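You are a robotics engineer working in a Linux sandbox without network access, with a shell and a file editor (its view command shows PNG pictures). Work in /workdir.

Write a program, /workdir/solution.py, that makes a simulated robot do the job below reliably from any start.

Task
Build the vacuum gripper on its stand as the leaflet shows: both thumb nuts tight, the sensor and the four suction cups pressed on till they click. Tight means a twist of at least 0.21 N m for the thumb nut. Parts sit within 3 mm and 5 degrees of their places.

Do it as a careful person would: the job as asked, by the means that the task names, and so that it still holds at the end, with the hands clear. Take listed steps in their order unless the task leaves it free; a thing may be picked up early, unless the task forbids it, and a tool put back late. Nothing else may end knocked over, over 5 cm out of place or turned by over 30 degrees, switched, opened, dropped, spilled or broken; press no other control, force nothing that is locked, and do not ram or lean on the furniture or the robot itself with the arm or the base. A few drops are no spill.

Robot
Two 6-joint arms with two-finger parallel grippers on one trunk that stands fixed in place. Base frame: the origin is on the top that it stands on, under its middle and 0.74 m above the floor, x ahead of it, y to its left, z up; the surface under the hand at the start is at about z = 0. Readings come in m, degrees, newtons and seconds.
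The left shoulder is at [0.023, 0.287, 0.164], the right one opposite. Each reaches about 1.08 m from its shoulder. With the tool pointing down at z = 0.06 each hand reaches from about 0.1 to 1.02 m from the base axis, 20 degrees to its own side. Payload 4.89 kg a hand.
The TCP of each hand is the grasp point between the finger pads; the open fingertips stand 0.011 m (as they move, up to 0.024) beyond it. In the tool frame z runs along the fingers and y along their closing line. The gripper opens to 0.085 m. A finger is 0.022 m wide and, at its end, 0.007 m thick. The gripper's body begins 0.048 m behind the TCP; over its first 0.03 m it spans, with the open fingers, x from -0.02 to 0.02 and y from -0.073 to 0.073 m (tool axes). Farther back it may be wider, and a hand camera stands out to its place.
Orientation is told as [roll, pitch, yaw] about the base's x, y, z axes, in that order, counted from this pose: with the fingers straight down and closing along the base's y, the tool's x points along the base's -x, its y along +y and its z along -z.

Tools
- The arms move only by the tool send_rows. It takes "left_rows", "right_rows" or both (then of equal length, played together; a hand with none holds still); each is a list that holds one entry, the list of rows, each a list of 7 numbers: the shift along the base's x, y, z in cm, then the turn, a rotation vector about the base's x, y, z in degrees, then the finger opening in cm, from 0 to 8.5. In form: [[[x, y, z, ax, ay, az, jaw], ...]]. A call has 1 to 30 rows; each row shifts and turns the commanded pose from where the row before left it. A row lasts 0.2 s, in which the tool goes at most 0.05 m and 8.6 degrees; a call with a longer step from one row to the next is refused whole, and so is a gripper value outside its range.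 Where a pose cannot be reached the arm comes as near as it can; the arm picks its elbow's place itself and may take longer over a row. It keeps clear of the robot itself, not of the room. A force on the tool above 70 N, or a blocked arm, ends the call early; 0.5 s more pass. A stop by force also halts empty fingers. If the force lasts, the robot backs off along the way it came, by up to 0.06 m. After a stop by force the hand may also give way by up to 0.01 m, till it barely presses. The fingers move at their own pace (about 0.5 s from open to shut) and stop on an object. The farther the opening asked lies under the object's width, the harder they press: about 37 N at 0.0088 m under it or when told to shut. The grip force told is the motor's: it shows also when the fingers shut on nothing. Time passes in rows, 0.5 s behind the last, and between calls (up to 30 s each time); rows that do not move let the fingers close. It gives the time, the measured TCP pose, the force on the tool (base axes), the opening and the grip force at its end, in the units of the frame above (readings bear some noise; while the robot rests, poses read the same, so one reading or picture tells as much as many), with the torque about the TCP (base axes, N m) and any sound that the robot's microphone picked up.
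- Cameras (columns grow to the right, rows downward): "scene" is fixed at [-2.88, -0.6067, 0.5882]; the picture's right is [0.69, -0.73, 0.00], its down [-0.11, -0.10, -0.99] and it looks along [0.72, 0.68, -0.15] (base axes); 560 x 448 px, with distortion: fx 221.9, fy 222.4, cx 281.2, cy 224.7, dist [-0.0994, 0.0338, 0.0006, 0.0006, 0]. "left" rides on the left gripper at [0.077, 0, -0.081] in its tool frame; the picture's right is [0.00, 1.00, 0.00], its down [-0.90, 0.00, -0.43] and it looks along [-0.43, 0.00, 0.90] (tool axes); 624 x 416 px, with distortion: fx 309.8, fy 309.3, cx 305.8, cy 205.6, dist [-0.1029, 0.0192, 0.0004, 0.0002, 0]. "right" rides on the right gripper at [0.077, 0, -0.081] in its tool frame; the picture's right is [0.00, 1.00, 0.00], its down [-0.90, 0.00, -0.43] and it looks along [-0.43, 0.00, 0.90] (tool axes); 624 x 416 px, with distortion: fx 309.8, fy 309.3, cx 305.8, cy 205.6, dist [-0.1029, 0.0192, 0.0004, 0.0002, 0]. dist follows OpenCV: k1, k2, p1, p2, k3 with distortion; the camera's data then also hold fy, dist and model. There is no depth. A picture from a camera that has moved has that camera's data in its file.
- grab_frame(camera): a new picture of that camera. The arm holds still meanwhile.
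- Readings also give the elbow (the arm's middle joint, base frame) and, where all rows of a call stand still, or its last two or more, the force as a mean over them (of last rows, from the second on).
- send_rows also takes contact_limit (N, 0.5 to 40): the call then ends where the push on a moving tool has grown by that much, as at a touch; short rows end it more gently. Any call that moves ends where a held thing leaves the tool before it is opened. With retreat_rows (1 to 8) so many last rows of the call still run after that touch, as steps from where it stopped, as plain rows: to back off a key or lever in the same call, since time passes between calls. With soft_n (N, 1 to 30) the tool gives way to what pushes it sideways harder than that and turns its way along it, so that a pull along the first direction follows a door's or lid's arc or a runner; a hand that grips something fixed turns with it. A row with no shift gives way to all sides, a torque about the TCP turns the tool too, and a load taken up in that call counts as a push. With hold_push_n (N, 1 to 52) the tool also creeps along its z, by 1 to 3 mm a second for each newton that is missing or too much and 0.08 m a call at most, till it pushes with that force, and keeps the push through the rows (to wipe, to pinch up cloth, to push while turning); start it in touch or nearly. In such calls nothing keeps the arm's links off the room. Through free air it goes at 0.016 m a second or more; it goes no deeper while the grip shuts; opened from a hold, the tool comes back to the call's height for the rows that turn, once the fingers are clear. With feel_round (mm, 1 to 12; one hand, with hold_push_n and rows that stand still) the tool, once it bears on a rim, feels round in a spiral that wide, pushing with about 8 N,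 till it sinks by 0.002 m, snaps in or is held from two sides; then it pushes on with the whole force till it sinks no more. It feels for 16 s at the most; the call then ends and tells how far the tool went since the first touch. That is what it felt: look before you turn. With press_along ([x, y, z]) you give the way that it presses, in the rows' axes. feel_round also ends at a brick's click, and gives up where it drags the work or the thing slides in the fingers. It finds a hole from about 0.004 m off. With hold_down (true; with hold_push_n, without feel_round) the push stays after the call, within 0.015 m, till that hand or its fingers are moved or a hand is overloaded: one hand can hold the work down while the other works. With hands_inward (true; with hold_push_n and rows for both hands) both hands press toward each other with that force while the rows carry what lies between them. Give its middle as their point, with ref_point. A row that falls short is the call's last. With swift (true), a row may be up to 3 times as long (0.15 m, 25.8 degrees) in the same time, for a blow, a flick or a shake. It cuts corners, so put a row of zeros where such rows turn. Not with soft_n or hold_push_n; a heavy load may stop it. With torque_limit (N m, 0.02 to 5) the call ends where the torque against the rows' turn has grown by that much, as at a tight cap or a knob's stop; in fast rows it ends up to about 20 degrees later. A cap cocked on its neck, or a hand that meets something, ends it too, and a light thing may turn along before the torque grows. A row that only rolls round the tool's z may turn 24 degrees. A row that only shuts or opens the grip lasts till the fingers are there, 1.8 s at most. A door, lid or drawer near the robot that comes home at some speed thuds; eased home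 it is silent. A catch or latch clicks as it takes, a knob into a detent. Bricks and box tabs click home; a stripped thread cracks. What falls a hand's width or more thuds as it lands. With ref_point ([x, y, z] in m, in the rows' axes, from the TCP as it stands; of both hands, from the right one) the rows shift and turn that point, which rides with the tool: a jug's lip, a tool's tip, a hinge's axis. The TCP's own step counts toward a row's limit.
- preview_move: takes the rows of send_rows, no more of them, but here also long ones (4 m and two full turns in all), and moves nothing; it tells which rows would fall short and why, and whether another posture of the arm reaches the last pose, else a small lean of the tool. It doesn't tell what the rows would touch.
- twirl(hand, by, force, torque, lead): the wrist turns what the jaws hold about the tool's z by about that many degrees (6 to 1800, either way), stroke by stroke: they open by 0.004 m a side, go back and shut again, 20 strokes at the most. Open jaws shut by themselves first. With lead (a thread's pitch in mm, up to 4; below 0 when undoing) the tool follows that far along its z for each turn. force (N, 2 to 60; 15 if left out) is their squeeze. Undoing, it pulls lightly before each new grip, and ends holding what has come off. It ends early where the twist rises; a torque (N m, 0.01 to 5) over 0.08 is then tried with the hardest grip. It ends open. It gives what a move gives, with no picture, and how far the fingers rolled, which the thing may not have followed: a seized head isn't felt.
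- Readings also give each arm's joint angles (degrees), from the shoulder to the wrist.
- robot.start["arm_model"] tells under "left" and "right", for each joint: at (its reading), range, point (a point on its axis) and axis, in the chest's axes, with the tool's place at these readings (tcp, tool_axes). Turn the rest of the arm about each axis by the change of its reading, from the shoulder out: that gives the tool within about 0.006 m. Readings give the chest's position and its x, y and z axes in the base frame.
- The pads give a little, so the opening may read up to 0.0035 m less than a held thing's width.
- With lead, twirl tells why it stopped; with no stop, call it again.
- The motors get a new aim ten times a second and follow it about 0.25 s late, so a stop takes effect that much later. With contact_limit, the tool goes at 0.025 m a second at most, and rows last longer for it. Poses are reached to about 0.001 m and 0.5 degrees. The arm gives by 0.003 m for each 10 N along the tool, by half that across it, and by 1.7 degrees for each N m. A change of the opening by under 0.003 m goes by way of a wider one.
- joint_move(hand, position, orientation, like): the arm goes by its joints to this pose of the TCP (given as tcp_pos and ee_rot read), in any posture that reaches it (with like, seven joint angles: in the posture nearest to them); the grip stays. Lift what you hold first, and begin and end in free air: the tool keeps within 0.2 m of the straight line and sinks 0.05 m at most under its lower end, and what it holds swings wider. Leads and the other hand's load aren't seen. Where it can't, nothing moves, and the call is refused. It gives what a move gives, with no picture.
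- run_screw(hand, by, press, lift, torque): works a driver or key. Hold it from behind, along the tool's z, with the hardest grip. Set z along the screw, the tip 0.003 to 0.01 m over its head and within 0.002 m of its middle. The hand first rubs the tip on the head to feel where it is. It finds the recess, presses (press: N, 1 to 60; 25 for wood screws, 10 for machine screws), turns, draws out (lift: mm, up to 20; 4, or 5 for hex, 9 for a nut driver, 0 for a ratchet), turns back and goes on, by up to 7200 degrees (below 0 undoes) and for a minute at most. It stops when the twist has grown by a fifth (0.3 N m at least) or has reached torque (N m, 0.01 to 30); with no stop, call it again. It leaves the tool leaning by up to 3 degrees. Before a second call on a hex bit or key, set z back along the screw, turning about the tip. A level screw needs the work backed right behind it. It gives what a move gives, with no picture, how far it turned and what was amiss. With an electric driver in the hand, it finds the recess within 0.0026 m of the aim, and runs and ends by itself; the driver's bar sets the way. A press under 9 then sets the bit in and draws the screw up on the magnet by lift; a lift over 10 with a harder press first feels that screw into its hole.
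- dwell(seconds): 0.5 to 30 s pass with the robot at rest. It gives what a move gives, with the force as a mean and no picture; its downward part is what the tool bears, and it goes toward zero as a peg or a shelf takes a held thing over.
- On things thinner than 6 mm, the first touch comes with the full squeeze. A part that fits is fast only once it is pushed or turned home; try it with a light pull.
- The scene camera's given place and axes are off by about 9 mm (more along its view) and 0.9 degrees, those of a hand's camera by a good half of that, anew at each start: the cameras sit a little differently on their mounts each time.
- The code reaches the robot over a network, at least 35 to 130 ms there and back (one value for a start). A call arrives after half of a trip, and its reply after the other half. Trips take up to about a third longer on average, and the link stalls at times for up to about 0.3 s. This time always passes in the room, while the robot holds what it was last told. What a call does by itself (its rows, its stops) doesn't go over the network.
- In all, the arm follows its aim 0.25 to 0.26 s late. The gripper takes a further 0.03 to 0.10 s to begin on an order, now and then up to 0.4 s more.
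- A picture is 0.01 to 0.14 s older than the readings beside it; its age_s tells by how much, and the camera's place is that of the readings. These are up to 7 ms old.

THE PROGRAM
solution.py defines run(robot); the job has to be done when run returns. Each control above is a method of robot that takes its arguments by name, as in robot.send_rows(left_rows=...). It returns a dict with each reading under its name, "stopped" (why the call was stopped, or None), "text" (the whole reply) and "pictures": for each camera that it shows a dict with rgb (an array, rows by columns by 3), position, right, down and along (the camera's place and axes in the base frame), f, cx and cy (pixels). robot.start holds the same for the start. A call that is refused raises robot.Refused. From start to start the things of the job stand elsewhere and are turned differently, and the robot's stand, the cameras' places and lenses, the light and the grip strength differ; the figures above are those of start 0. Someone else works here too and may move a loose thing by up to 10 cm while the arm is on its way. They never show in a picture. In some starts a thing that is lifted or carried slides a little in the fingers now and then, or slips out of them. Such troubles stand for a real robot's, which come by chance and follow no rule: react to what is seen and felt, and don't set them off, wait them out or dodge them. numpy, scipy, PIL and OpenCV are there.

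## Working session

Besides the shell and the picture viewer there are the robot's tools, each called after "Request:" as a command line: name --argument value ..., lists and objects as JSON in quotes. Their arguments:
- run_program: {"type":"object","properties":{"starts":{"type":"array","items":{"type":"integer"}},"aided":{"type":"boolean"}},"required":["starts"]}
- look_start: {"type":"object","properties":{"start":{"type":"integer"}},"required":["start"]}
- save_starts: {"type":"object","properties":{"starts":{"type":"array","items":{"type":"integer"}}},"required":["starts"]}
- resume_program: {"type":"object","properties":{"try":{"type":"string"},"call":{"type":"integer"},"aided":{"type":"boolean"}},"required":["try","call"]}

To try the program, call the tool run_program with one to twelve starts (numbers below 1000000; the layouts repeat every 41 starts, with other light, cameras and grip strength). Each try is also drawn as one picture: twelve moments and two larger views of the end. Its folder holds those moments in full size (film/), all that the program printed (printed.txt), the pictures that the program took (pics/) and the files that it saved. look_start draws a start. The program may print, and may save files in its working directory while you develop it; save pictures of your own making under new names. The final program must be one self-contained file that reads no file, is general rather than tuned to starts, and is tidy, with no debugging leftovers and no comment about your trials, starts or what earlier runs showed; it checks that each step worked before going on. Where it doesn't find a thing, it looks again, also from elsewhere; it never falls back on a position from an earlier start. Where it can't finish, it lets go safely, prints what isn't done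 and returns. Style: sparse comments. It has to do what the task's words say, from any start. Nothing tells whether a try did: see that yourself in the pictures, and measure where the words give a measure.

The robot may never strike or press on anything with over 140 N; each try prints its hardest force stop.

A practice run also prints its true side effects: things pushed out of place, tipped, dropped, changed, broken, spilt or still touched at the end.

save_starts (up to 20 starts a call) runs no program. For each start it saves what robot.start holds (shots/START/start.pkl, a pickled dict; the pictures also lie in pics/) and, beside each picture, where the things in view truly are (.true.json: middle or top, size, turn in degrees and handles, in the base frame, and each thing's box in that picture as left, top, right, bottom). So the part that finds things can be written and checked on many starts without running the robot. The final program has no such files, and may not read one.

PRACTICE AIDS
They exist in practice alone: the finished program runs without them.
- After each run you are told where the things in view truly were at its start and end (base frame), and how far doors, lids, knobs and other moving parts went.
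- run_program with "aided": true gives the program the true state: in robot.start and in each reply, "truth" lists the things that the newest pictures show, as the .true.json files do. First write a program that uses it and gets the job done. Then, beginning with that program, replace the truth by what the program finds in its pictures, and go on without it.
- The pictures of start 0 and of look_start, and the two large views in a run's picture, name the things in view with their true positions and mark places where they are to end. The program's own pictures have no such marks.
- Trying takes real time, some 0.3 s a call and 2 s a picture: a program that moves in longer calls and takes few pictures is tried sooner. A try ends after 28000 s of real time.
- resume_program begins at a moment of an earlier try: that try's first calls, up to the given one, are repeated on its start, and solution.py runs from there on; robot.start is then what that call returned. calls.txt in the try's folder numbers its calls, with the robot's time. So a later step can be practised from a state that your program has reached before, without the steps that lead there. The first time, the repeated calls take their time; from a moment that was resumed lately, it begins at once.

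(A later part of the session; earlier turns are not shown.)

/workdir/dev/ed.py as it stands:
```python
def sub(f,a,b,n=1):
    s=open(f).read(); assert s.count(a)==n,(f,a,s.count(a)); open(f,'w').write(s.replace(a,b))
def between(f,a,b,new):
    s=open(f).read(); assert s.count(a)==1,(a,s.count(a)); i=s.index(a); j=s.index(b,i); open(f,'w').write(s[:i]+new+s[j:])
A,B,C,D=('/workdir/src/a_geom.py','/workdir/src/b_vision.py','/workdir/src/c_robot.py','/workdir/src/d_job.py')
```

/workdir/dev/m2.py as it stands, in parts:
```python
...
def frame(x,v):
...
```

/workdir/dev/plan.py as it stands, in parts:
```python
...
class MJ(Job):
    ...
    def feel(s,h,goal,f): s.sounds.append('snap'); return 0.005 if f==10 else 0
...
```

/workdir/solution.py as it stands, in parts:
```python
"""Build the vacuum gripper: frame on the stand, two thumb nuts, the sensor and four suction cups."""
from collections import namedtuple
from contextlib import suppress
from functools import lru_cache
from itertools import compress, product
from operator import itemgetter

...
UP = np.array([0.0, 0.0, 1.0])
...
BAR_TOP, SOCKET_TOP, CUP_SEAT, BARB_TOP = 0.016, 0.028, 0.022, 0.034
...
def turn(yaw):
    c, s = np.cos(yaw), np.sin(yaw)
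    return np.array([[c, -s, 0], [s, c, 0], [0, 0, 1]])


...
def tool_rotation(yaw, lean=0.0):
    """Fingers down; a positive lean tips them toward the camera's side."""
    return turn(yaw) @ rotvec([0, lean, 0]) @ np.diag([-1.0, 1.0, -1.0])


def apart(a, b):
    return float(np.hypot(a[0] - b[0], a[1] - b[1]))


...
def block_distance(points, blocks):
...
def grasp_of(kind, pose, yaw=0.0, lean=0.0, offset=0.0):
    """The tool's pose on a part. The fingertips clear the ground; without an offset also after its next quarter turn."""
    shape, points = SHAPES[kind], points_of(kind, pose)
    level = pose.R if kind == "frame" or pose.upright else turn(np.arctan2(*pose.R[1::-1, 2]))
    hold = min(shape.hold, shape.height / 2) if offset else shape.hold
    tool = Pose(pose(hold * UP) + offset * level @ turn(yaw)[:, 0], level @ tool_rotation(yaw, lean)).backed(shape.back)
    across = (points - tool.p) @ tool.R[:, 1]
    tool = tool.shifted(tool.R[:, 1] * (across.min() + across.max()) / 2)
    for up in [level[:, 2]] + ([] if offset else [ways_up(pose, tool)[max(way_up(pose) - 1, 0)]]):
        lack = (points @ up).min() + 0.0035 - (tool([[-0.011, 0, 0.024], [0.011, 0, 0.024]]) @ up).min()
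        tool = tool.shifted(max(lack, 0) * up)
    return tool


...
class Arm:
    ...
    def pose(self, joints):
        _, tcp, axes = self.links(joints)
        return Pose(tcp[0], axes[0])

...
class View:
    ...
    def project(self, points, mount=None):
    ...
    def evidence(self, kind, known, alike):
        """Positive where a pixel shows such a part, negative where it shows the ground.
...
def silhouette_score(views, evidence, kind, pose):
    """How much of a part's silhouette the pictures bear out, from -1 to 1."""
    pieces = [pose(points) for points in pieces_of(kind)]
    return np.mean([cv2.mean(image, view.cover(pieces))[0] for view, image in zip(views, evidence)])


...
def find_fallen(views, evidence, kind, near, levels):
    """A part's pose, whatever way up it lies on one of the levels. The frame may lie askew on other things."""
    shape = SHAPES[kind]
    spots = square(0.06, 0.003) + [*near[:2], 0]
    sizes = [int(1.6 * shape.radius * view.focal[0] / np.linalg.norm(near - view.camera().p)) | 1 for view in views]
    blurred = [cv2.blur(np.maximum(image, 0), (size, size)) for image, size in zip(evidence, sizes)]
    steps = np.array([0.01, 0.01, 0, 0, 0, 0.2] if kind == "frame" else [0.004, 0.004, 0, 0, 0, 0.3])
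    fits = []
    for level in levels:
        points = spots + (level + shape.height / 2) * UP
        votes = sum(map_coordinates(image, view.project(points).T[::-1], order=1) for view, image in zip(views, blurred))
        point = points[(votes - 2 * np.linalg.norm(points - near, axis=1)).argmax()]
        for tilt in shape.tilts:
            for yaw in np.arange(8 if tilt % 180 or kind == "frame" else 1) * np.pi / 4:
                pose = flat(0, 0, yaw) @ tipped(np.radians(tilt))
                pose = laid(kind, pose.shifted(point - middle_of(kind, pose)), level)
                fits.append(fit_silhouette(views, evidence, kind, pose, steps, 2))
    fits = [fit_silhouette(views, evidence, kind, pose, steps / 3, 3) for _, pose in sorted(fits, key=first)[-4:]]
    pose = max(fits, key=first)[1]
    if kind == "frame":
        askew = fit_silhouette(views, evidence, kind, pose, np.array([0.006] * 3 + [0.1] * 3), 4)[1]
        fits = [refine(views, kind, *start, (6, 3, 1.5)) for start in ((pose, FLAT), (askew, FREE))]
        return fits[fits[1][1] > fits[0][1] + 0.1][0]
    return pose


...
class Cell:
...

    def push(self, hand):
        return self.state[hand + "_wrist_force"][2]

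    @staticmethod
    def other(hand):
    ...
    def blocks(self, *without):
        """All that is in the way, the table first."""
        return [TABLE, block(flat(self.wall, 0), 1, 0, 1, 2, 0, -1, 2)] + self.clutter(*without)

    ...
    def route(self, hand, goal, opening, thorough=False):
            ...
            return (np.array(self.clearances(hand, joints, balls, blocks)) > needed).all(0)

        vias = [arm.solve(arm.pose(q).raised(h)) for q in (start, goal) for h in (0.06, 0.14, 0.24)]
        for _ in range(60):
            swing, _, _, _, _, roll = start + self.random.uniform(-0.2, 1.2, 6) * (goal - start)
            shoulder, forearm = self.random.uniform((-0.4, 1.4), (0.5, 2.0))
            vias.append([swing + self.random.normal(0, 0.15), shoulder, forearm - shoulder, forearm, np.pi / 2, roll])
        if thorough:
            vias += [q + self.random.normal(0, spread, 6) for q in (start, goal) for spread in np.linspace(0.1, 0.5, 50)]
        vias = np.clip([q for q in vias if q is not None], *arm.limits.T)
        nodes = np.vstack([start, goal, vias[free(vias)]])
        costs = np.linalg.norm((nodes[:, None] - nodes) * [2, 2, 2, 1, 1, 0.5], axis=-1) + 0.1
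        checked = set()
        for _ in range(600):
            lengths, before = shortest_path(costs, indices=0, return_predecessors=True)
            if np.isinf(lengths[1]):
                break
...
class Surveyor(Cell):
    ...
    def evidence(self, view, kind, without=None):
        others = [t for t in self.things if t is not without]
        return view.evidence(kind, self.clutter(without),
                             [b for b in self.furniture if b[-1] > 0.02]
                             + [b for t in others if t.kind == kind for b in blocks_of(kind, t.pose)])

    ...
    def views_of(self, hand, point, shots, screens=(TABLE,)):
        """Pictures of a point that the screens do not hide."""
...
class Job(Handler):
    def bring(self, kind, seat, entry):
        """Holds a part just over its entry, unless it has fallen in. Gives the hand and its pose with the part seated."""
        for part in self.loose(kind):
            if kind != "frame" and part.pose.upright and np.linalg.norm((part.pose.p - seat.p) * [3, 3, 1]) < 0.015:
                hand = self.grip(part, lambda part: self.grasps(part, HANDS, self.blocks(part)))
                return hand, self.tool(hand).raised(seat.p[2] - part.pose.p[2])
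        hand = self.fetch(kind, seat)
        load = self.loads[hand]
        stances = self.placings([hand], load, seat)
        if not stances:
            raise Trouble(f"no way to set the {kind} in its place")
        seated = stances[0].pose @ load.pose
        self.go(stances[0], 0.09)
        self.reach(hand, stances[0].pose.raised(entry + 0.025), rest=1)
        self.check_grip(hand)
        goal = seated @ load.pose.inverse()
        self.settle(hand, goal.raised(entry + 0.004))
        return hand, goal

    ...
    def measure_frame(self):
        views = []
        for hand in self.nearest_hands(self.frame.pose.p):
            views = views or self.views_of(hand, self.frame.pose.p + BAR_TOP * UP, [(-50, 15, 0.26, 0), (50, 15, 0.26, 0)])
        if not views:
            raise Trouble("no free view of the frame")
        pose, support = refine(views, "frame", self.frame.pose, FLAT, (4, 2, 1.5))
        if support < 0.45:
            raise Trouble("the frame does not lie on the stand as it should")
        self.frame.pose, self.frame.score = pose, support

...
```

```bash
cd /workdir; sed -n '/^# -* finding things/,/^class Job/p' solution.py
```

```text
# ---------------------------------------------------------------- finding things

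TABLE_BEFORE, TABLE_BEHIND, TABLE_BESIDE = 0.33, 0.45, 0.67  # its reach from the stand; behind it is a wall
LOOKOUT_HEIGHT = 0.42
LOOKOUTS = [("left", 0.42, 0.42), ("left", 0.28, 0.14), ("left", 0.46, 0.1),
            ("right", 0.46, -0.16), ("right", 0.26, -0.16), ("right", 0.42, -0.5)]
MORE_LOOKOUTS = [("right", 0.25, -0.68), ("right", 0.17, -0.12), ("right", 0.5, -0.35), ("right", 0.3, 0.05),
                 ("left", 0.17, 0.12), ("left", 0.3, -0.15), ("left", 0.25, 0.68), ("left", 0.5, 0.25)]
# Each shot is a turn from the easiest yaw, a lean, a distance and a place across the picture.
CALIBRATION_SHOTS = [(-85, 10, 0.24, 0), (0, 20, 0.27, 0.5), (0, 0, 0.2, 0), (0, 20, 0.27, -0.5),
                     (85, 10, 0.24, 0), (45, 25, 0.34, 0)]
SEARCH_SHOTS = [(-70, -12, 0.25, 0), (0, 19, 0.25, 0), (0, 45, 0.28, 0), (70, -12, 0.25, 0)]


class Surveyor(Cell):
    """Keeps the list of the things on the table."""

    def __init__(self, robot):
        super().__init__(robot)
        self.bare = np.zeros(GRID.shape[:2], bool)
        self.stand = self.frame = None
        self.cameras = {hand: self.tool(hand).inverse() @ camera_of(robot.start["pictures"][hand]) for hand in HANDS}

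    def loose(self, kind=None):
        return [t for t in self.things if t.loose and kind in (None, t.kind)]

    def on_table(self, point, margin=0.0):
        x, y = point[:2] - self.stand.pose.p[:2]
        return min(TABLE_BEFORE + x, TABLE_BEHIND - x, TABLE_BESIDE - abs(y)) > margin

    def nearest_hands(self, point):
        return sorted(HANDS, key=lambda hand: apart(self.tool(hand).p, point))

    def sightings(self, view):
        """The small things in a picture, without look-alikes on the leaflet, the stand or the frame."""
        cover = self.furniture + [b for t in self.things if t.kind == "frame" or not t.loose or t.pose.p[2] > 0.001
                                  for b in blocks_of(t.kind, t.pose)]
        return [seen for seen in find_small(view) if in_sight(seen.pose.p + 0.012 * UP, view.camera().p, cover)]

    def evidence(self, view, kind, without=None):
        others = [t for t in self.things if t is not without]
        return view.evidence(kind, self.clutter(without),
                             [b for b in self.furniture if b[-1] > 0.02]
                             + [b for t in others if t.kind == kind for b in blocks_of(kind, t.pose)])

    def note(self, view):
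        """Brings the list of loose things up to date."""
        self.bare |= view.from_above(["table"], 0.0)[0] > 0.5
        height = view.camera().p[2]
        for thing in self.loose():
            spot = circle(*middle_of(thing.kind, thing.pose), 0.008, 12)[0]
            if height < 0.35 and thing.pose.upright and view.sample(["table"], spot)[0].mean() > 0.9:
                self.things.remove(thing)
        for seen in self.sightings(view):
            known = [t for t in self.loose(seen.kind) if apart(middle_of(t.kind, t.pose), seen.pose.p) < 0.035]
            if not known and seen.kind in SHAPES and self.on_table(seen.pose.p):
                self.things.append(Thing(seen.kind, seen.pose, seen.score - height))
            elif known and seen.score - height > known[0].score:
                known[0].pose, known[0].score = seen.pose, seen.score - height

    def look_by(self, hand, poses, margin):
        """A picture from the first of the poses that the hand can take, if any."""
        for pose in poses:
            for stance in self.stances([hand], [(pose, None)], self.blocks(), margin=margin):
                with suppress(NoWay):
                    self.go(stance, jaw=OPEN)
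                    self.follow(hand, [], rest=1)
                    return [self.look(hand)]
        return []

    def look_from(self, hand, x, y):
        place = [min(x, self.wall - 0.2), y, LOOKOUT_HEIGHT]
        yaws = np.radians([0, 30, -30, 60, -60, 90, -90])
        return self.look_by(hand, [Pose(place, tool_rotation(yaw, 0.4)) for yaw in yaws], 0.03)

    def views_of(self, hand, point, shots, screens=(TABLE,)):
        """Pictures of a point that the screens do not hide."""
        arm, camera, views = self.arms[hand], self.cameras[hand], []
        easy = np.arctan2(*(point - arm.base)[1::-1]) - 0.3 * arm.mirror[1]
        for yaw, lean, distance, across in shots:
            turns = [tool_rotation(easy + np.radians(yaw) + extra, np.radians(lean)) for extra in (0, 0.4, -0.4, 0.8, -0.8)]
            poses = [Pose(point - R @ camera(distance * np.array([across, -0.12, 1])), R) for R in turns]
            views += self.look_by(hand, [pose for pose in poses if in_sight(point, pose(camera.p), screens)], 0.015)
        return views

    def survey(self):
        for hand in HANDS:
            self.shift(hand, max(LOOKOUT_HEIGHT - self.tool(hand).p[2], 0), jaw=OPEN)
        views = []
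        for spots in (LOOKOUTS, MORE_LOOKOUTS):
            views += [view for spot in spots for view in self.look_from(*spot)]
            stand = find_stand(views)
            if stand.score > 0.7 and find_leaflet(views).score > 0.65:
                break
        if stand.score <= 0.7:
            raise Trouble("the stand is not in sight")
        self.furniture = find_furniture(views)
        self.stand = Thing("stand", stand.pose, loose=False)
        self.things = [self.stand]
        self.wall = stand.pose.p[0] + TABLE_BEHIND
        nearest = min(views, key=lambda view: apart(view.camera().p, stand.pose.p))
        self.stand.pose = locate(nearest, "stand", stand.pose, 0.018, np.radians(np.arange(0, 180, 5)))[0]
        for hand in HANDS[::-1]:
            self.calibrate_camera(hand)
        self.furniture = find_furniture(views)
        for view in views:
            self.furniture += [b for s in self.sightings(view) if s.kind == "rest" for b in blocks_of("rest", s.pose)]
        frame = find_frame(views)
        if frame.score > 0.5:
            self.things.append(Thing("frame", frame.pose))
        for view in views:
            self.note(view)

    def calibrate_camera(self, hand):
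        views = self.views_of(hand, self.stand.pose.p + DISC_TOP * UP, CALIBRATION_SHOTS)
        self.mounts[hand][:] = 0
        fits = [(view, *locate(view, "stand", self.stand.pose, 0.022, np.radians([-4, 0, 4]))) for view in views]
        fits = [fit for fit in fits if fit[2] > 0.3]
        if len(fits) < 3:
            raise Trouble("too few clear views of the stand")
        pose, support = calibrate([fit[0] for fit in fits], [fit[1] for fit in fits], "stand")
        if support < 0.6:
            raise Trouble("the views of the stand disagree")
        if self.stand.score:
            pose = pose.stepped(pose.step_to(self.stand.pose) / 2)
        self.stand.pose, self.stand.score = pose, support

    def levels_near(self, point):
        """The heights at which a part may have come to lie."""
        tops = {"stand": (PLATE_TOP, DISC_TOP), "frame": (BAR_TOP, CUP_SEAT + 0.001)}
        return [0.0] + [t.pose.p[2] + top for t in self.things for top in tops.get(t.kind, ())
                        if block_distance(np.r_[point[:2], t.pose.p[2] + top], blocks_of(t.kind, t.pose)) < 0.05]

    def examine(self, kind, point, former=None):
        """Looks at a place from several sides; gives the views, and the part's pose if it lies there."""
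        views, screens = [], self.clutter(former)
        while not in_sight(point, point + 0.2 * UP, screens):
            point = point + 0.005 * UP
        for hand in self.nearest_hands(point):
            if len(views) < 3:
                views += self.views_of(hand, point, SEARCH_SHOTS, screens)
        if former in self.things:
            self.things.remove(former)
        if not views:
            return views, None
        evidence = [self.evidence(view, kind) for view in views]
        pose = find_fallen(views, evidence, kind, point, self.levels_near(point))
        found = self.on_table(middle_of(kind, pose)) and stands_out(views, evidence, kind, pose)
        if kind == "nut":
            near = middle_of(kind, pose) if found else point
            lying, support = find_flat_nut(views, near, self.levels_near(near), screens)
            if support > 0.58:
                return views, lying
        return views, pose if found else None

    def search(self, kind, former=None):
        """Looks for a part that is not on the list: where it last was, all over the table, then on the stand."""
        places = [middle_of(kind, former.pose)] if former else []
        queue, spots = list(places), LOOKOUTS[::-1] + MORE_LOOKOUTS
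        on_stand = [self.stand.pose([x, 0, DISC_TOP]) for x in (0, -0.09, 0.09)]
        while queue or on_stand:
            if spots and not queue:
                views = self.look_from(*spots.pop(0))
            else:
                views, pose = self.examine(kind, (queue or on_stand).pop(0), former)
                if pose:
                    self.things.append(Thing(kind, pose, 2.0))
                if pose or sum(t.kind == kind for t in self.things) >= SHAPES[kind].count:
                    return
            for view in views:
                for point in find_patches(view, self.evidence(view, kind), kind, self.on_table):
                    if len(places) < 12 and all(apart(point, place) > 0.035 for place in places):
                        places.append(point)
                        queue.append(point)


# ---------------------------------------------------------------- picking up and putting down

YAWS = np.radians(np.arange(-180, 180, 15))
LEANS = np.radians([0, 20, -20, 33, -29, 45, -37, -45, 54, 62])
LIFTS = (0.0, 0.03, 0.06, HOVER)


class Handler(Surveyor):
    """Moves loose parts."""

    def __init__(self, robot):
        super().__init__(robot)
        self.first_sight = None  # the held part's picture and pose when it was gripped
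        self.used_spots = []

    def grasps(self, thing, hands, blocks, leans=(0.0,), ending=0, rough=False):
        """Stances for gripping a part so that it can be set down upright (ending 0), on its side (1) or anyhow (2).

        Rough grasps are off the part's middle and may be askew."""
        kind, pose = thing.kind, thing.pose
        yaws = YAWS[::12] if kind == "frame" else YAWS[::6] if way_up(pose) == 1 and not rough else YAWS
        offsets = SHAPES[kind].radius * np.array([-0.4, 0.4] if rough else [0])
        tools = [grasp_of(kind, pose, *choice) for choice in product(yaws, leans, offsets)]
        options = [(tool, Thing(kind, tool.inverse() @ pose)) for tool in tools]
        return self.stances(hands, [(tool, load) for tool, load in options
                                    if any(way_up(rest) <= ending for rest in rests(kind, load.pose))], blocks, LIFTS)

    def useful_grasps(self, thing, hands, blocks):
        """Grasps that bring a part a step nearer to its place."""
        if way_up(thing.pose):
            return self.grasps(thing, HANDS, blocks, LEANS, way_up(thing.pose) - 1)
        return self.grasps(thing, hands, blocks)

    def any_grasps(self, thing):
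        blocks = self.blocks(thing)
        if way_up(thing.pose):
            stances = self.useful_grasps(thing, HANDS, blocks) or self.grasps(thing, HANDS, blocks, LEANS, 2)
        else:
            stances = self.grasps(thing, HANDS, blocks, LEANS[:6]) or self.grasps(thing, HANDS, blocks, LEANS[6:])
        return stances or self.grasps(thing, HANDS, blocks, LEANS, 2, rough=True)

    def placings(self, hands, load, seat, *without):
        """The stances in which a hand with this load sets it on a seat."""
        middle = Pose(middle_of(load.kind, seat))
        tool = middle.inverse() @ seat @ load.pose.inverse()
        yaws = YAWS[::12] if load.kind == "frame" else YAWS
        options = [(middle @ flat(0, 0, yaw) @ tool, load) for yaw in yaws]
        return self.stances(hands, options, self.blocks(*without), LIFTS)

    def measure(self, hand, thing, spread):
        """Looks at a loose part from above; gives how far it lies from where it was thought to be."""
        view = self.look(hand)
        kind, before = thing.kind, thing.pose
        self.note(view)
        if thing.pose.upright:
            turns = np.radians([-6, -3, 0, 3, 6]) if kind == "frame" and spread > 0.01 else (0.0,)
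            pose, support = locate(view, kind, thing.pose, spread, turns)
            good = support > max(0.5, locate(view, kind, overturned(kind, pose), 0.006)[1] if kind == "nut" else 0)
        else:
            pose, support = before, silhouette_score([view], [self.evidence(view, kind, thing)], kind, before)
            good = support > -0.4
        if not good or thing not in self.things:
            self.lost = thing
            raise Trouble(f"the {kind} does not lie as it did")
        thing.pose, thing.score = pose, 2.0
        return apart(before.p, pose.p)

    def hover(self, thing, plan):
        """Brings a hand over a part by the best stance that plan gives; gives that hand and its future load."""
        for _ in range(3):
            stances = plan(thing)
            if not stances:
                raise Trouble(f"the {thing.kind} cannot be reached")
            _, hand, pose, load, park = stances[0]
            self.misses.append((hand, pose))
            self.go(stances[0], HOVER, OPEN if thing.kind == "frame" else opening_for(load.kind, load.pose))
            self.measure(hand, thing, 0.014)
            stances = self.stances([hand], [(thing.pose @ load.pose.inverse(), load)], self.blocks(thing), LIFTS)
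            if stances and stances[0].park is park:
                return hand, load
        raise Trouble(f"no room for the fingers round the {thing.kind}")

    def grip(self, thing, plan):
        hand, load = self.hover(thing, plan)
        kind, grip, opening = thing.kind, load.pose.inverse(), opening_for(load.kind, load.pose)
        self.reach(hand, (thing.pose @ grip).backed(0.055), jaw=opening, rest=2)
        if self.measure(hand, thing, 0.005) > 0.004:
            raise Trouble(f"the {kind} has moved")
        goal = thing.pose @ grip
        self.lost = thing  # until it is safe in the hand
        self.reach(hand, goal.backed(0.04))
        self.reach(hand, goal, 0.005, rest=1, contact_limit=6)
        self.set_jaws(hand, 0)
        least, most = (-0.004, 0.004) if thing.pose.upright else (-0.013, 0.01)
        if not least < self.width(hand) - span(kind, load.pose) < most:
            self.set_jaws(hand, opening)
            raise Trouble(f"the fingers did not close on the {kind}")
        held = self.tool(hand).inverse() @ thing.pose
        held.p[1] = load.pose.p[1]
        self.things.remove(thing)
        self.lost, self.loads[hand] = None, Thing(kind, held)
        self.bare |= block_distance(np.dstack([GRID, 0 * self.bare]), blocks_of(kind, thing.pose)) < 0.02
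        self.misses.clear()
        self.first_sight = self.look_at_load(hand), held
        return hand

    def pick(self, thing, plan):
        hand = self.grip(thing, plan)
        start = self.tool(hand)
        if thing.pose.p[2] > DISC_TOP:
            self.reach(hand, start.backed(0.015), 0.002, contact_limit=20)
        self.reach(hand, start.backed(HOVER), 0.02)
        return hand

    def look_at_load(self, hand):
        """A view in the tool's axes."""
        view = self.look(hand, at_load=True)
        view.given = self.cameras[hand]
        return view

    def check_grip(self, hand):
        """Allows for a part that has slid down in the fingers."""
        load, (view, held) = self.loads[hand], self.first_sight
        slide, agreement = find_slide(view, self.look_at_load(hand), load.kind, held)
        if not agreement > 0.28 or load.kind == "nut" and slide > 0.009:
            raise Trouble(f"the {load.kind} has shifted in the fingers")
        load.pose = held @ Pose(-slide * UP)

    def let_go(self, hand, pose, loose):
        load, self.loads[hand] = self.loads[hand], None
        thing = Thing(load.kind, pose, loose=loose)
        self.things.append(thing)
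        self.set_jaws(hand, opening_for(load.kind, load.pose))
        self.withdraw(hand)
        return thing

    def withdraw(self, hand):
        start = self.tool(hand)
        self.follow(hand, [start.backed(d) for d in (0.005, 0.012, 0.022, 0.035, 0.05, 0.07, 0.095, HOVER)])

    def shadow(self, height=0.0):
        """The part of the table that the mounted frame covers."""
        return blocks_of("frame", self.stand.pose.raised(height))

    def free_spots(self, kind, near):
        """Poses on the bare table with room for the fingers, the nearest first."""
        large = kind == "frame"
        balls = balls_of(kind)
        places = GRID[::8, ::8].reshape(-1, 2)
        places = [place for place in places if place[0] > 0.17 and self.on_table(place, 0.15)]
        spots = [flat(*place, yaw) for place in places for yaw in (np.arange(0, np.pi, np.pi / 6) if large else [0])
                 if min(apart(place, arm.base) for arm in self.arms.values()) > 0.29]
        points = np.array([spot(balls[:, :3]) for spot in spots])
        room = block_distance(points, self.clutter() + ([] if large else self.shadow())) - balls[:, 3]
        bare = mean_over(self.bare.astype(np.float32), kernel(lambda x, y: np.hypot(x, y) < 0.04, 0.04))
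        bare = map_coordinates(bare, np.moveaxis((points[..., :2] - GRID[0, 0]) / CELL, -1, 0), order=0)
        free = (room.min(1) > (0.02 if large else 0.043)) & (bare.min(1) > 0.95)
        return sorted(compress(spots, free),
                      key=lambda spot: apart(spot.p, near) + 0.1 * sum(apart(spot.p, p) < 0.05 for p in self.used_spots))

    def resting_stances(self, hand, takers):
        """Stances that set the held part on a free spot, as upright as may be and ready for one of the takers."""
        load = self.loads[hand]
        kind = load.kind
        blocks = self.blocks() + ([] if kind == "frame" else self.shadow(DISC_TOP))
        for rest, spot in product(rests(kind, load.pose, -0.002), self.free_spots(kind, self.tool(hand).p)[:150]):
            twists = [0.0] if rest.upright else [-0.25, 0.25]
            for stance in self.placings([hand], load, spot @ rest)[:1 if rest.upright else 6]:
                own = spot.inverse() @ stance.pose @ load.pose
                if not takers or all(self.useful_grasps(Thing(kind, spot @ flat(0, 0, twist) @ own), takers, blocks)
                                     for twist in twists):
                    yield spot.p, stance
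                    break

    def put_down(self, hand, takers=HANDS):
        load = self.loads[hand]
        for spot, stance in self.resting_stances(hand, takers):
            self.used_spots.append(spot)
            self.go(stance, HOVER)
            self.note(self.look(hand))
            if any(apart(other.p, spot) < CELL for other in self.free_spots(load.kind, spot)):
                break
        else:
            raise Trouble(f"no free spot for the {load.kind}")
        self.reach(hand, stance.pose.raised(0.04))
        self.shift(hand, -0.046, 0.002, contact_limit=4)
        thing = self.let_go(hand, stance.pose @ load.pose, loose=True)
        if not thing.pose.upright:
            self.search(load.kind, thing)

    def pushes(self, thing):
        """Stances from which the shut fingers can push a part toward free ground, each with its stroke."""
        middle, points = middle_of(thing.kind, thing.pose), points_of(thing.kind, thing.pose)
        blocks, balls = self.blocks(thing), gripper_balls(0)
        tools = [Pose((points[:, 2].min() + z) * UP, tool_rotation(yaw, lean)).backed(0.018)
                 for z, yaw, lean in product((0.015, 0.023), YAWS[::2], LEANS)]
        centres = np.array([tool(balls[:, :3]) for tool in tools])
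        ways = [np.linspace(0, length, 5)[:, None] * turn(yaw)[:, 0] for yaw in YAWS for length in (0.06, 0.025)]
        for way in sorted(ways, key=lambda way: self.random.normal(0, 0.01) - block_distance(middle + way[-1], blocks[1:])):
            room = block_distance(middle + way, blocks[1:])
            if room.min() < min(room[0], SHAPES[thing.kind].radius) - 0.003:
                continue
            ahead = way[-1] / np.linalg.norm(way[-1])
            behind = middle * [1, 1, 0] - ahead * (((middle - points) @ ahead).max() + 0.0145)
            free = np.all([(block_distance(centres + behind + shift, blocks[1:]) - balls[:, 3]).min(1) > 0.001
                           for shift in way], 0)
            options = [(tool.shifted(behind), None) for tool in compress(tools, free)]
            for stance in self.stances(HANDS, options, self.blocks(), LIFTS, margin=0.001, jaw=0):
                if self.stances([stance.hand], [(stance.pose.shifted(way[-1]), None)], blocks, margin=0.001, jaw=0):
                    yield stance, way[-1]

    def push_out(self, thing):
        """Pushes a part out of a corner in which it cannot be gripped."""
        for stance, stroke in self.pushes(thing):
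            self.misses.append((stance.hand, stance.pose))
            self.go(stance, HOVER, 0)
            self.lost = thing
            self.reach(stance.hand, stance.pose.backed(0.04))
            self.reach(stance.hand, stance.pose, 0.005, contact_limit=6)
            self.line(stance.hand, stance.pose.shifted(stroke), 0.003, contact_limit=6)
            thing.pose = thing.pose.shifted(0.8 * (self.tool(stance.hand).p - stance.pose.p))
            self.reach(stance.hand, stance.pose, 0.01)
            self.withdraw(stance.hand)
            self.lost = None
            return self.search(thing.kind, thing)
        self.lost = thing
        raise Trouble(f"the {thing.kind} cannot be reached")

    def make_room(self):
        """Moves the parts away that lie on the stand or where the frame will cover them."""
        shadow = self.shadow() + blocks_of("stand", self.stand.pose)
        for _ in range(6):
            middles = {t: middle_of(t.kind, t.pose) for t in self.loose() if t.kind != "frame"}
            inside = [t for t, (x, y, z) in middles.items() if (self.frame is None or z > DISC_TOP)
                      and block_distance(np.array([x, y, 0.01]), shadow) < SHAPES[t.kind].radius + 0.022]
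            thing = next((t for t in inside if self.any_grasps(t)), None)
            if thing is None:
                return
            self.put_down(self.pick(thing, self.any_grasps))

    def fetch(self, kind, seat):
        """Gets a part into a hand that can set it on the seat."""
        def plan(thing):
            return self.grasps(thing, takers, self.blocks(thing))

        for _ in range(5):
            if not self.loose(kind):
                self.search(kind)
            self.make_room()
            parts = self.loose(kind)
            if not parts:
                raise Trouble(f"no loose {kind} is in sight")
            load = Thing(kind, grasp_of(kind, flat(0, 0)).inverse())
            takers = [hand for hand in HANDS if self.placings([hand], load, seat, *parts)]
            if not takers:
                raise Trouble(f"the place of the {kind} is out of reach")
            ready = [(stance.cost, part) for part in parts if part.pose.upright for stance in plan(part)]
            if ready:
                return self.pick(min(ready, key=first)[1], plan)
            self.random.shuffle(parts)
            neighbours = [t for t in self.loose() if t.kind != kind
                          and block_distance(points_of(t.kind, t.pose), blocks_of(kind, parts[0].pose)).min() < 0.04]
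            part = next((part for part in parts + neighbours if self.any_grasps(part)), None)
            if part is None:
                self.push_out(parts[0])
                continue
            hand = self.pick(part, self.any_grasps)
            load = self.loads[hand]
            if load.kind == "frame" and abs(load.pose.inverse().p[0]) < 0.025 and self.placings([hand], load, seat):
                return hand
            self.put_down(hand, takers)
        raise Trouble(f"the {kind} cannot be gripped as it is needed")


# ---------------------------------------------------------------- the job

NUT_TORQUE, NUT_LEAD, NUT_TRAVEL = 0.3, 1.25, 0.0072
PRESS, PULL, TRIES = 18, 13, 10


class Job(Handler):
```

```bash
cd /workdir; cat > /tmp/e.py <<'EOF'
exec(open('/workdir/dev/ed.py').read())
sub(A,'''"""The tool's pose on a part. The fingertips clear the ground; without an offset also after its next quarter turn."""''',
'''"""The tool's pose on a part. The fingertips clear the ground; with no offset also after a quarter turn."""''')
sub(A,'''"""Build the vacuum gripper: frame on the stand, two thumb nuts, the sensor and four suction cups."""
''','''"""Build the vacuum gripper: frame on the stand, two thumb nuts, the sensor and four suction cups.

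The hand cameras survey the table and are calibrated on the stand. Each part is measured again before it is
gripped and goes on by feel. A part that falls or has been moved is looked for, stood upright and fetched again.
"""
''')
sub(B,'''        votes = sum(map_coordinates(image, view.project(points).T[::-1], order=1) for view, image in zip(views, blurred))''',
'''        votes = sum(map_coordinates(image, view.project(points).T[::-1], order=1)
                    for view, image in zip(views, blurred))''')
sub(C,'''            vias += [q + self.random.normal(0, spread, 6) for q in (start, goal) for spread in np.linspace(0.1, 0.5, 50)]''',
'''            spreads = np.linspace(0.1, 0.5, 50)
            vias += [q + self.random.normal(0, spread, 6) for q in (start, goal) for spread in spreads]''')
sub(C,'''    def push(self, hand):
        return self.state[hand + "_wrist_force"][2]

''','')
sub(D,'''            turns = [tool_rotation(easy + np.radians(yaw) + extra, np.radians(lean)) for extra in (0, 0.4, -0.4, 0.8, -0.8)]''',
'''            turns = [tool_rotation(easy + np.radians(yaw) + extra, np.radians(lean))
                     for extra in (0, 0.4, -0.4, 0.8, -0.8)]''')
sub(D,'''        return sorted(compress(spots, free),
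                      key=lambda spot: apart(spot.p, near) + 0.1 * sum(apart(spot.p, p) < 0.05 for p in self.used_spots))''',
'''        return sorted(compress(spots, free), key=lambda spot: (
            apart(spot.p, near) + 0.1 * sum(apart(spot.p, used) < 0.05 for used in self.used_spots)))''')
sub(D,'''        for way in sorted(ways, key=lambda way: self.random.normal(0, 0.01) - block_distance(middle + way[-1], blocks[1:])):
''','''        ways.sort(key=lambda way: self.random.normal(0, 0.01) - block_distance(middle + way[-1], blocks[1:]))
        for way in ways:
''')
sub(D,'''"""Holds a part just over its entry, unless it has fallen in. Gives the hand and its pose with the part seated."""''',
'''"""Holds a part just over its entry, or where it has fallen in. Gives the hand and its pose when seated."""''')
sub(D,'''            views = views or self.views_of(hand, self.frame.pose.p + BAR_TOP * UP, [(-50, 15, 0.26, 0), (50, 15, 0.26, 0)])''',
'''            views = views or self.views_of(hand, self.frame.pose.p + BAR_TOP * UP, FRAME_SHOTS)''')
sub(D,'''SEARCH_SHOTS = [''','''FRAME_SHOTS = [(-50, 15, 0.26, 0), (50, 15, 0.26, 0)]
SEARCH_SHOTS = [''')
sub(D,'''TABLE_BEFORE, TABLE_BEHIND, TABLE_BESIDE = 0.33, 0.45, 0.67  # its reach from the stand; behind it is a wall''',
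'''# How far the table reaches from the stand. Behind it is a wall.
TABLE_BEFORE, TABLE_BEHIND, TABLE_BESIDE = 0.33, 0.45, 0.67''')
sub(D,'''            pose, support = before, silhouette_score([view], [self.evidence(view, kind, thing)], kind, before)
''','''            pose, support = before, silhouette_score([view], [self.evidence(view, kind, thing)], kind, before)
''')
EOF
python3 /tmp/e.py; python3 dev/final.py; sed -n '/^class Job/,$p' solution.py; python3 dev/plan.py 3 12 2>&1 | tail -3
```

```text
unused ['run']
long [] lines 1719
class Job(Handler):
    def bring(self, kind, seat, entry):
        """Holds a part just over its entry, or where it has fallen in. Gives the hand and its pose when seated."""
        for part in self.loose(kind):
            if kind != "frame" and part.pose.upright and np.linalg.norm((part.pose.p - seat.p) * [3, 3, 1]) < 0.015:
                hand = self.grip(part, lambda part: self.grasps(part, HANDS, self.blocks(part)))
                return hand, self.tool(hand).raised(seat.p[2] - part.pose.p[2])
        hand = self.fetch(kind, seat)
        load = self.loads[hand]
        stances = self.placings([hand], load, seat)
        if not stances:
            raise Trouble(f"no way to set the {kind} in its place")
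        seated = stances[0].pose @ load.pose
        self.go(stances[0], 0.09)
        self.reach(hand, stances[0].pose.raised(entry + 0.025), rest=1)
        self.check_grip(hand)
        goal = seated @ load.pose.inverse()
        self.settle(hand, goal.raised(entry + 0.004))
        return hand, goal

    def over(self, hand, goal):
        return self.tool(hand).p[2] - goal.p[2]

    def lower(self, hand, goal, force):
        """Goes down until the push has grown by the force; gives how high over the goal it ends."""
        self.shift(hand, goal.p[2] - 0.003 - 0.0003 * force - self.tool(hand).p[2], 0.001, contact_limit=force)
        return self.over(hand, goal)

    def feel(self, hand, goal, force):
        """Feels round for the hole and pushes the part into it."""
        self.follow(hand, [], rest=3, hold_push_n=force, feel_round=4, press_along=[0, 0, -1])
        return self.over(hand, goal)

    def mount_frame(self):
        seat = self.stand.pose.raised(DISC_TOP)
        hand, goal = self.bring("frame", seat, STUD_TOP - DISC_TOP)
        for twist in (0, 0.025, -0.025):
            if twist:
                self.shift(hand, goal.p[2] + 0.029 - self.tool(hand).p[2], 0.004)
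                self.settle(hand, goal.stepped(np.array([0, 0, 0.028, 0, 0, twist])))
            if self.lower(hand, goal, 8) < 0.007 or self.feel(hand, goal, 15) < 0.007:
                break
        else:
            raise Trouble("the frame did not go over the studs")
        self.frame = self.let_go(hand, seat, loose=False)

    def twirl(self, hand, goal, sign):
        """Turns a nut on (sign 1) or off (sign -1); tells whether it came tight."""
        for _ in range(4):
            stopped = self.call("twirl", hand=hand, by=1440 * sign, force=15, lead=NUT_LEAD * sign,
                                **({"torque": NUT_TORQUE} if sign > 0 else {}))
            if stopped or not -0.003 < self.over(hand, goal) < 0.011:
                break
        return "torque" in (stopped or "")

    def screw_nut(self, x):
        seat = (self.stand.pose @ flat(x, 0)).raised(DISC_TOP + BAR_TOP)
        hand, goal = self.bring("nut", seat, STUD_TOP - DISC_TOP - BAR_TOP)
        self.lower(hand, goal, 4)
        if not 0.004 < self.feel(hand, goal, 10) < 0.012:
            raise Trouble("the nut did not meet the stud")
        goal = self.tool(hand).raised(-NUT_TRAVEL)
        if not self.twirl(hand, goal, 1) or self.over(hand, goal) > 0.002:
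            self.twirl(hand, goal, -1)
            self.set_jaws(hand, 0)
            raise Trouble("the nut did not come tight on the frame")
        self.let_go(hand, seat, loose=False)

    def measure_frame(self):
        views = []
        for hand in self.nearest_hands(self.frame.pose.p):
            views = views or self.views_of(hand, self.frame.pose.p + BAR_TOP * UP, FRAME_SHOTS)
        if not views:
            raise Trouble("no free view of the frame")
        pose, support = refine(views, "frame", self.frame.pose, FLAT, (4, 2, 1.5))
        if support < 0.45:
            raise Trouble("the frame does not lie on the stand as it should")
        self.frame.pose, self.frame.score = pose, support

    def clicked(self):
        heard = " ".join(self.sounds)
        return heard.rfind("snap") > heard.rfind("pop")

    def press_on(self, kind, seat, entry):
        hand, goal = self.bring(kind, seat, entry)
        self.sounds.clear()
        if self.lower(hand, goal, 5) > 0.004 and not self.clicked():
            self.feel(hand, goal, 10)
        if not self.clicked():
            self.lower(hand, goal, PRESS)
        if not self.clicked():
            if not self.shift(hand, 0.012, 0.0006, contact_limit=PULL):
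                raise Trouble(f"the {kind} did not click home")
            self.lower(hand, goal, 10)
        self.let_go(hand, seat, loose=False)

    def press_sensor(self):
        if not self.frame.score:
            self.measure_frame()
        self.press_on("sensor", self.frame.pose.raised(BAR_TOP), SOCKET_TOP - BAR_TOP)

    def press_cup(self, number):
        """The barb nearest to an arm's base comes last, since its cup may stand in the shoulder's way."""
        seats = sorted((self.frame.pose @ flat(x, y, z=CUP_SEAT) for x, y in BARBS),
                       key=lambda seat: -min(apart(seat.p, arm.base) for arm in self.arms.values()))
        self.press_on("cup", seats[number], BARB_TOP - CUP_SEAT)

    def check_result(self):
        doubtful = [t for t in self.things if not t.loose and t.kind in SHAPES]
        for hand, yaw in product(self.nearest_hands(self.frame.pose.p), (0, 60, -60)):
            for view in self.views_of(hand, self.frame.pose.p + BARB_TOP * UP, [(yaw, 15, 0.3, 0)]):
                fits = [(t, *locate(view, t.kind, t.pose, 0.005)) for t in doubtful]
                doubtful = [t for t, pose, support in fits if support < 0.5 or apart(pose.p, t.pose.p) > 0.003]
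            if not doubtful:
                return
        raise Trouble(f"the {doubtful[0].kind} is not seen in its place")

    def recover(self):
        """Lifts the hands from whatever they were at."""
        for hand in HANDS:
            with suppress(Trouble):
                self.follow(hand, [], rest=2)
            with suppress(Trouble):
                tool, load = self.tool(hand), self.loads[hand]
                lift = max(0.16 - tool.p[2], 0)
                if not load:
                    self.set_jaws(hand, min(max(self.width(hand) + 0.012, self.jaws[hand]), OPEN))
                    self.line(hand, tool.backed(lift), 0.005, contact_limit=25)
                elif self.shift(hand, lift, 0.005, contact_limit=25) and self.loads[hand]:
                    self.lost = self.let_go(hand, tool @ load.pose, loose=True)

    def regroup(self):
        """Empties the hands and finds what has been lost."""
        for hand in HANDS:
            if self.loads[hand]:
                self.put_down(hand)
        if self.lost:
            self.search(self.lost.kind, self.lost)
            self.lost = None

    def attempt(self, step, *arguments):
        for tries_left in range(TRIES)[::-1]:
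            try:
                self.regroup()
                return step(*arguments)
            except Trouble as trouble:
                self.recover()
                if not tries_left:
                    raise
                print(f"Trying again: {trouble}.")

    def steps(self):
        return ([("finding the stand and the parts", self.survey), ("the frame", self.mount_frame)]
                + [(f"thumb nut {i}", self.screw_nut, x) for i, x in enumerate((-STUD_X, STUD_X), 1)]
                + [("the sensor", self.press_sensor)]
                + [(f"suction cup {i + 1}", self.press_cup, i) for i in range(len(BARBS))]
                + [("the last look", self.check_result)])

    def stand_back(self):
        for hand in HANDS:
            with suppress(Trouble):
                if self.loads[hand]:
                    self.put_down(hand, takers=())
            with suppress(Trouble):
                if self.loads[hand]:
                    self.shift(hand, -self.tool(hand).p[2], 0.004, contact_limit=4)
                    self.let_go(hand, self.tool(hand) @ self.loads[hand].pose, loose=True)
        self.recover()


def run(robot):
    job = Job(robot)
    steps = job.steps()
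    try:
        while steps:
            job.attempt(*steps[0][1:])
            steps.pop(0)
        print("The vacuum gripper is built.")
    except Trouble as trouble:
        print(f"Stopped: {trouble}. Not done: {', '.join(step[0] for step in steps)}.")
    job.stand_back()
3 ok picks 11 rows 1215 cpu 21 []
12 ok picks 10 rows 1287 cpu 23 []
```

```bash
cd /workdir && python3 dev/final.py && wc -l solution.py && ls runs | tail -5 && md5sum solution.py
```

```text
unused ['run']
long [] lines 1719
1719 solution.py
032_start9
033_start14
033_start15
033_start18
033_start19
1de363dfb3e345c2764fe20ede1a3c06  solution.py
```

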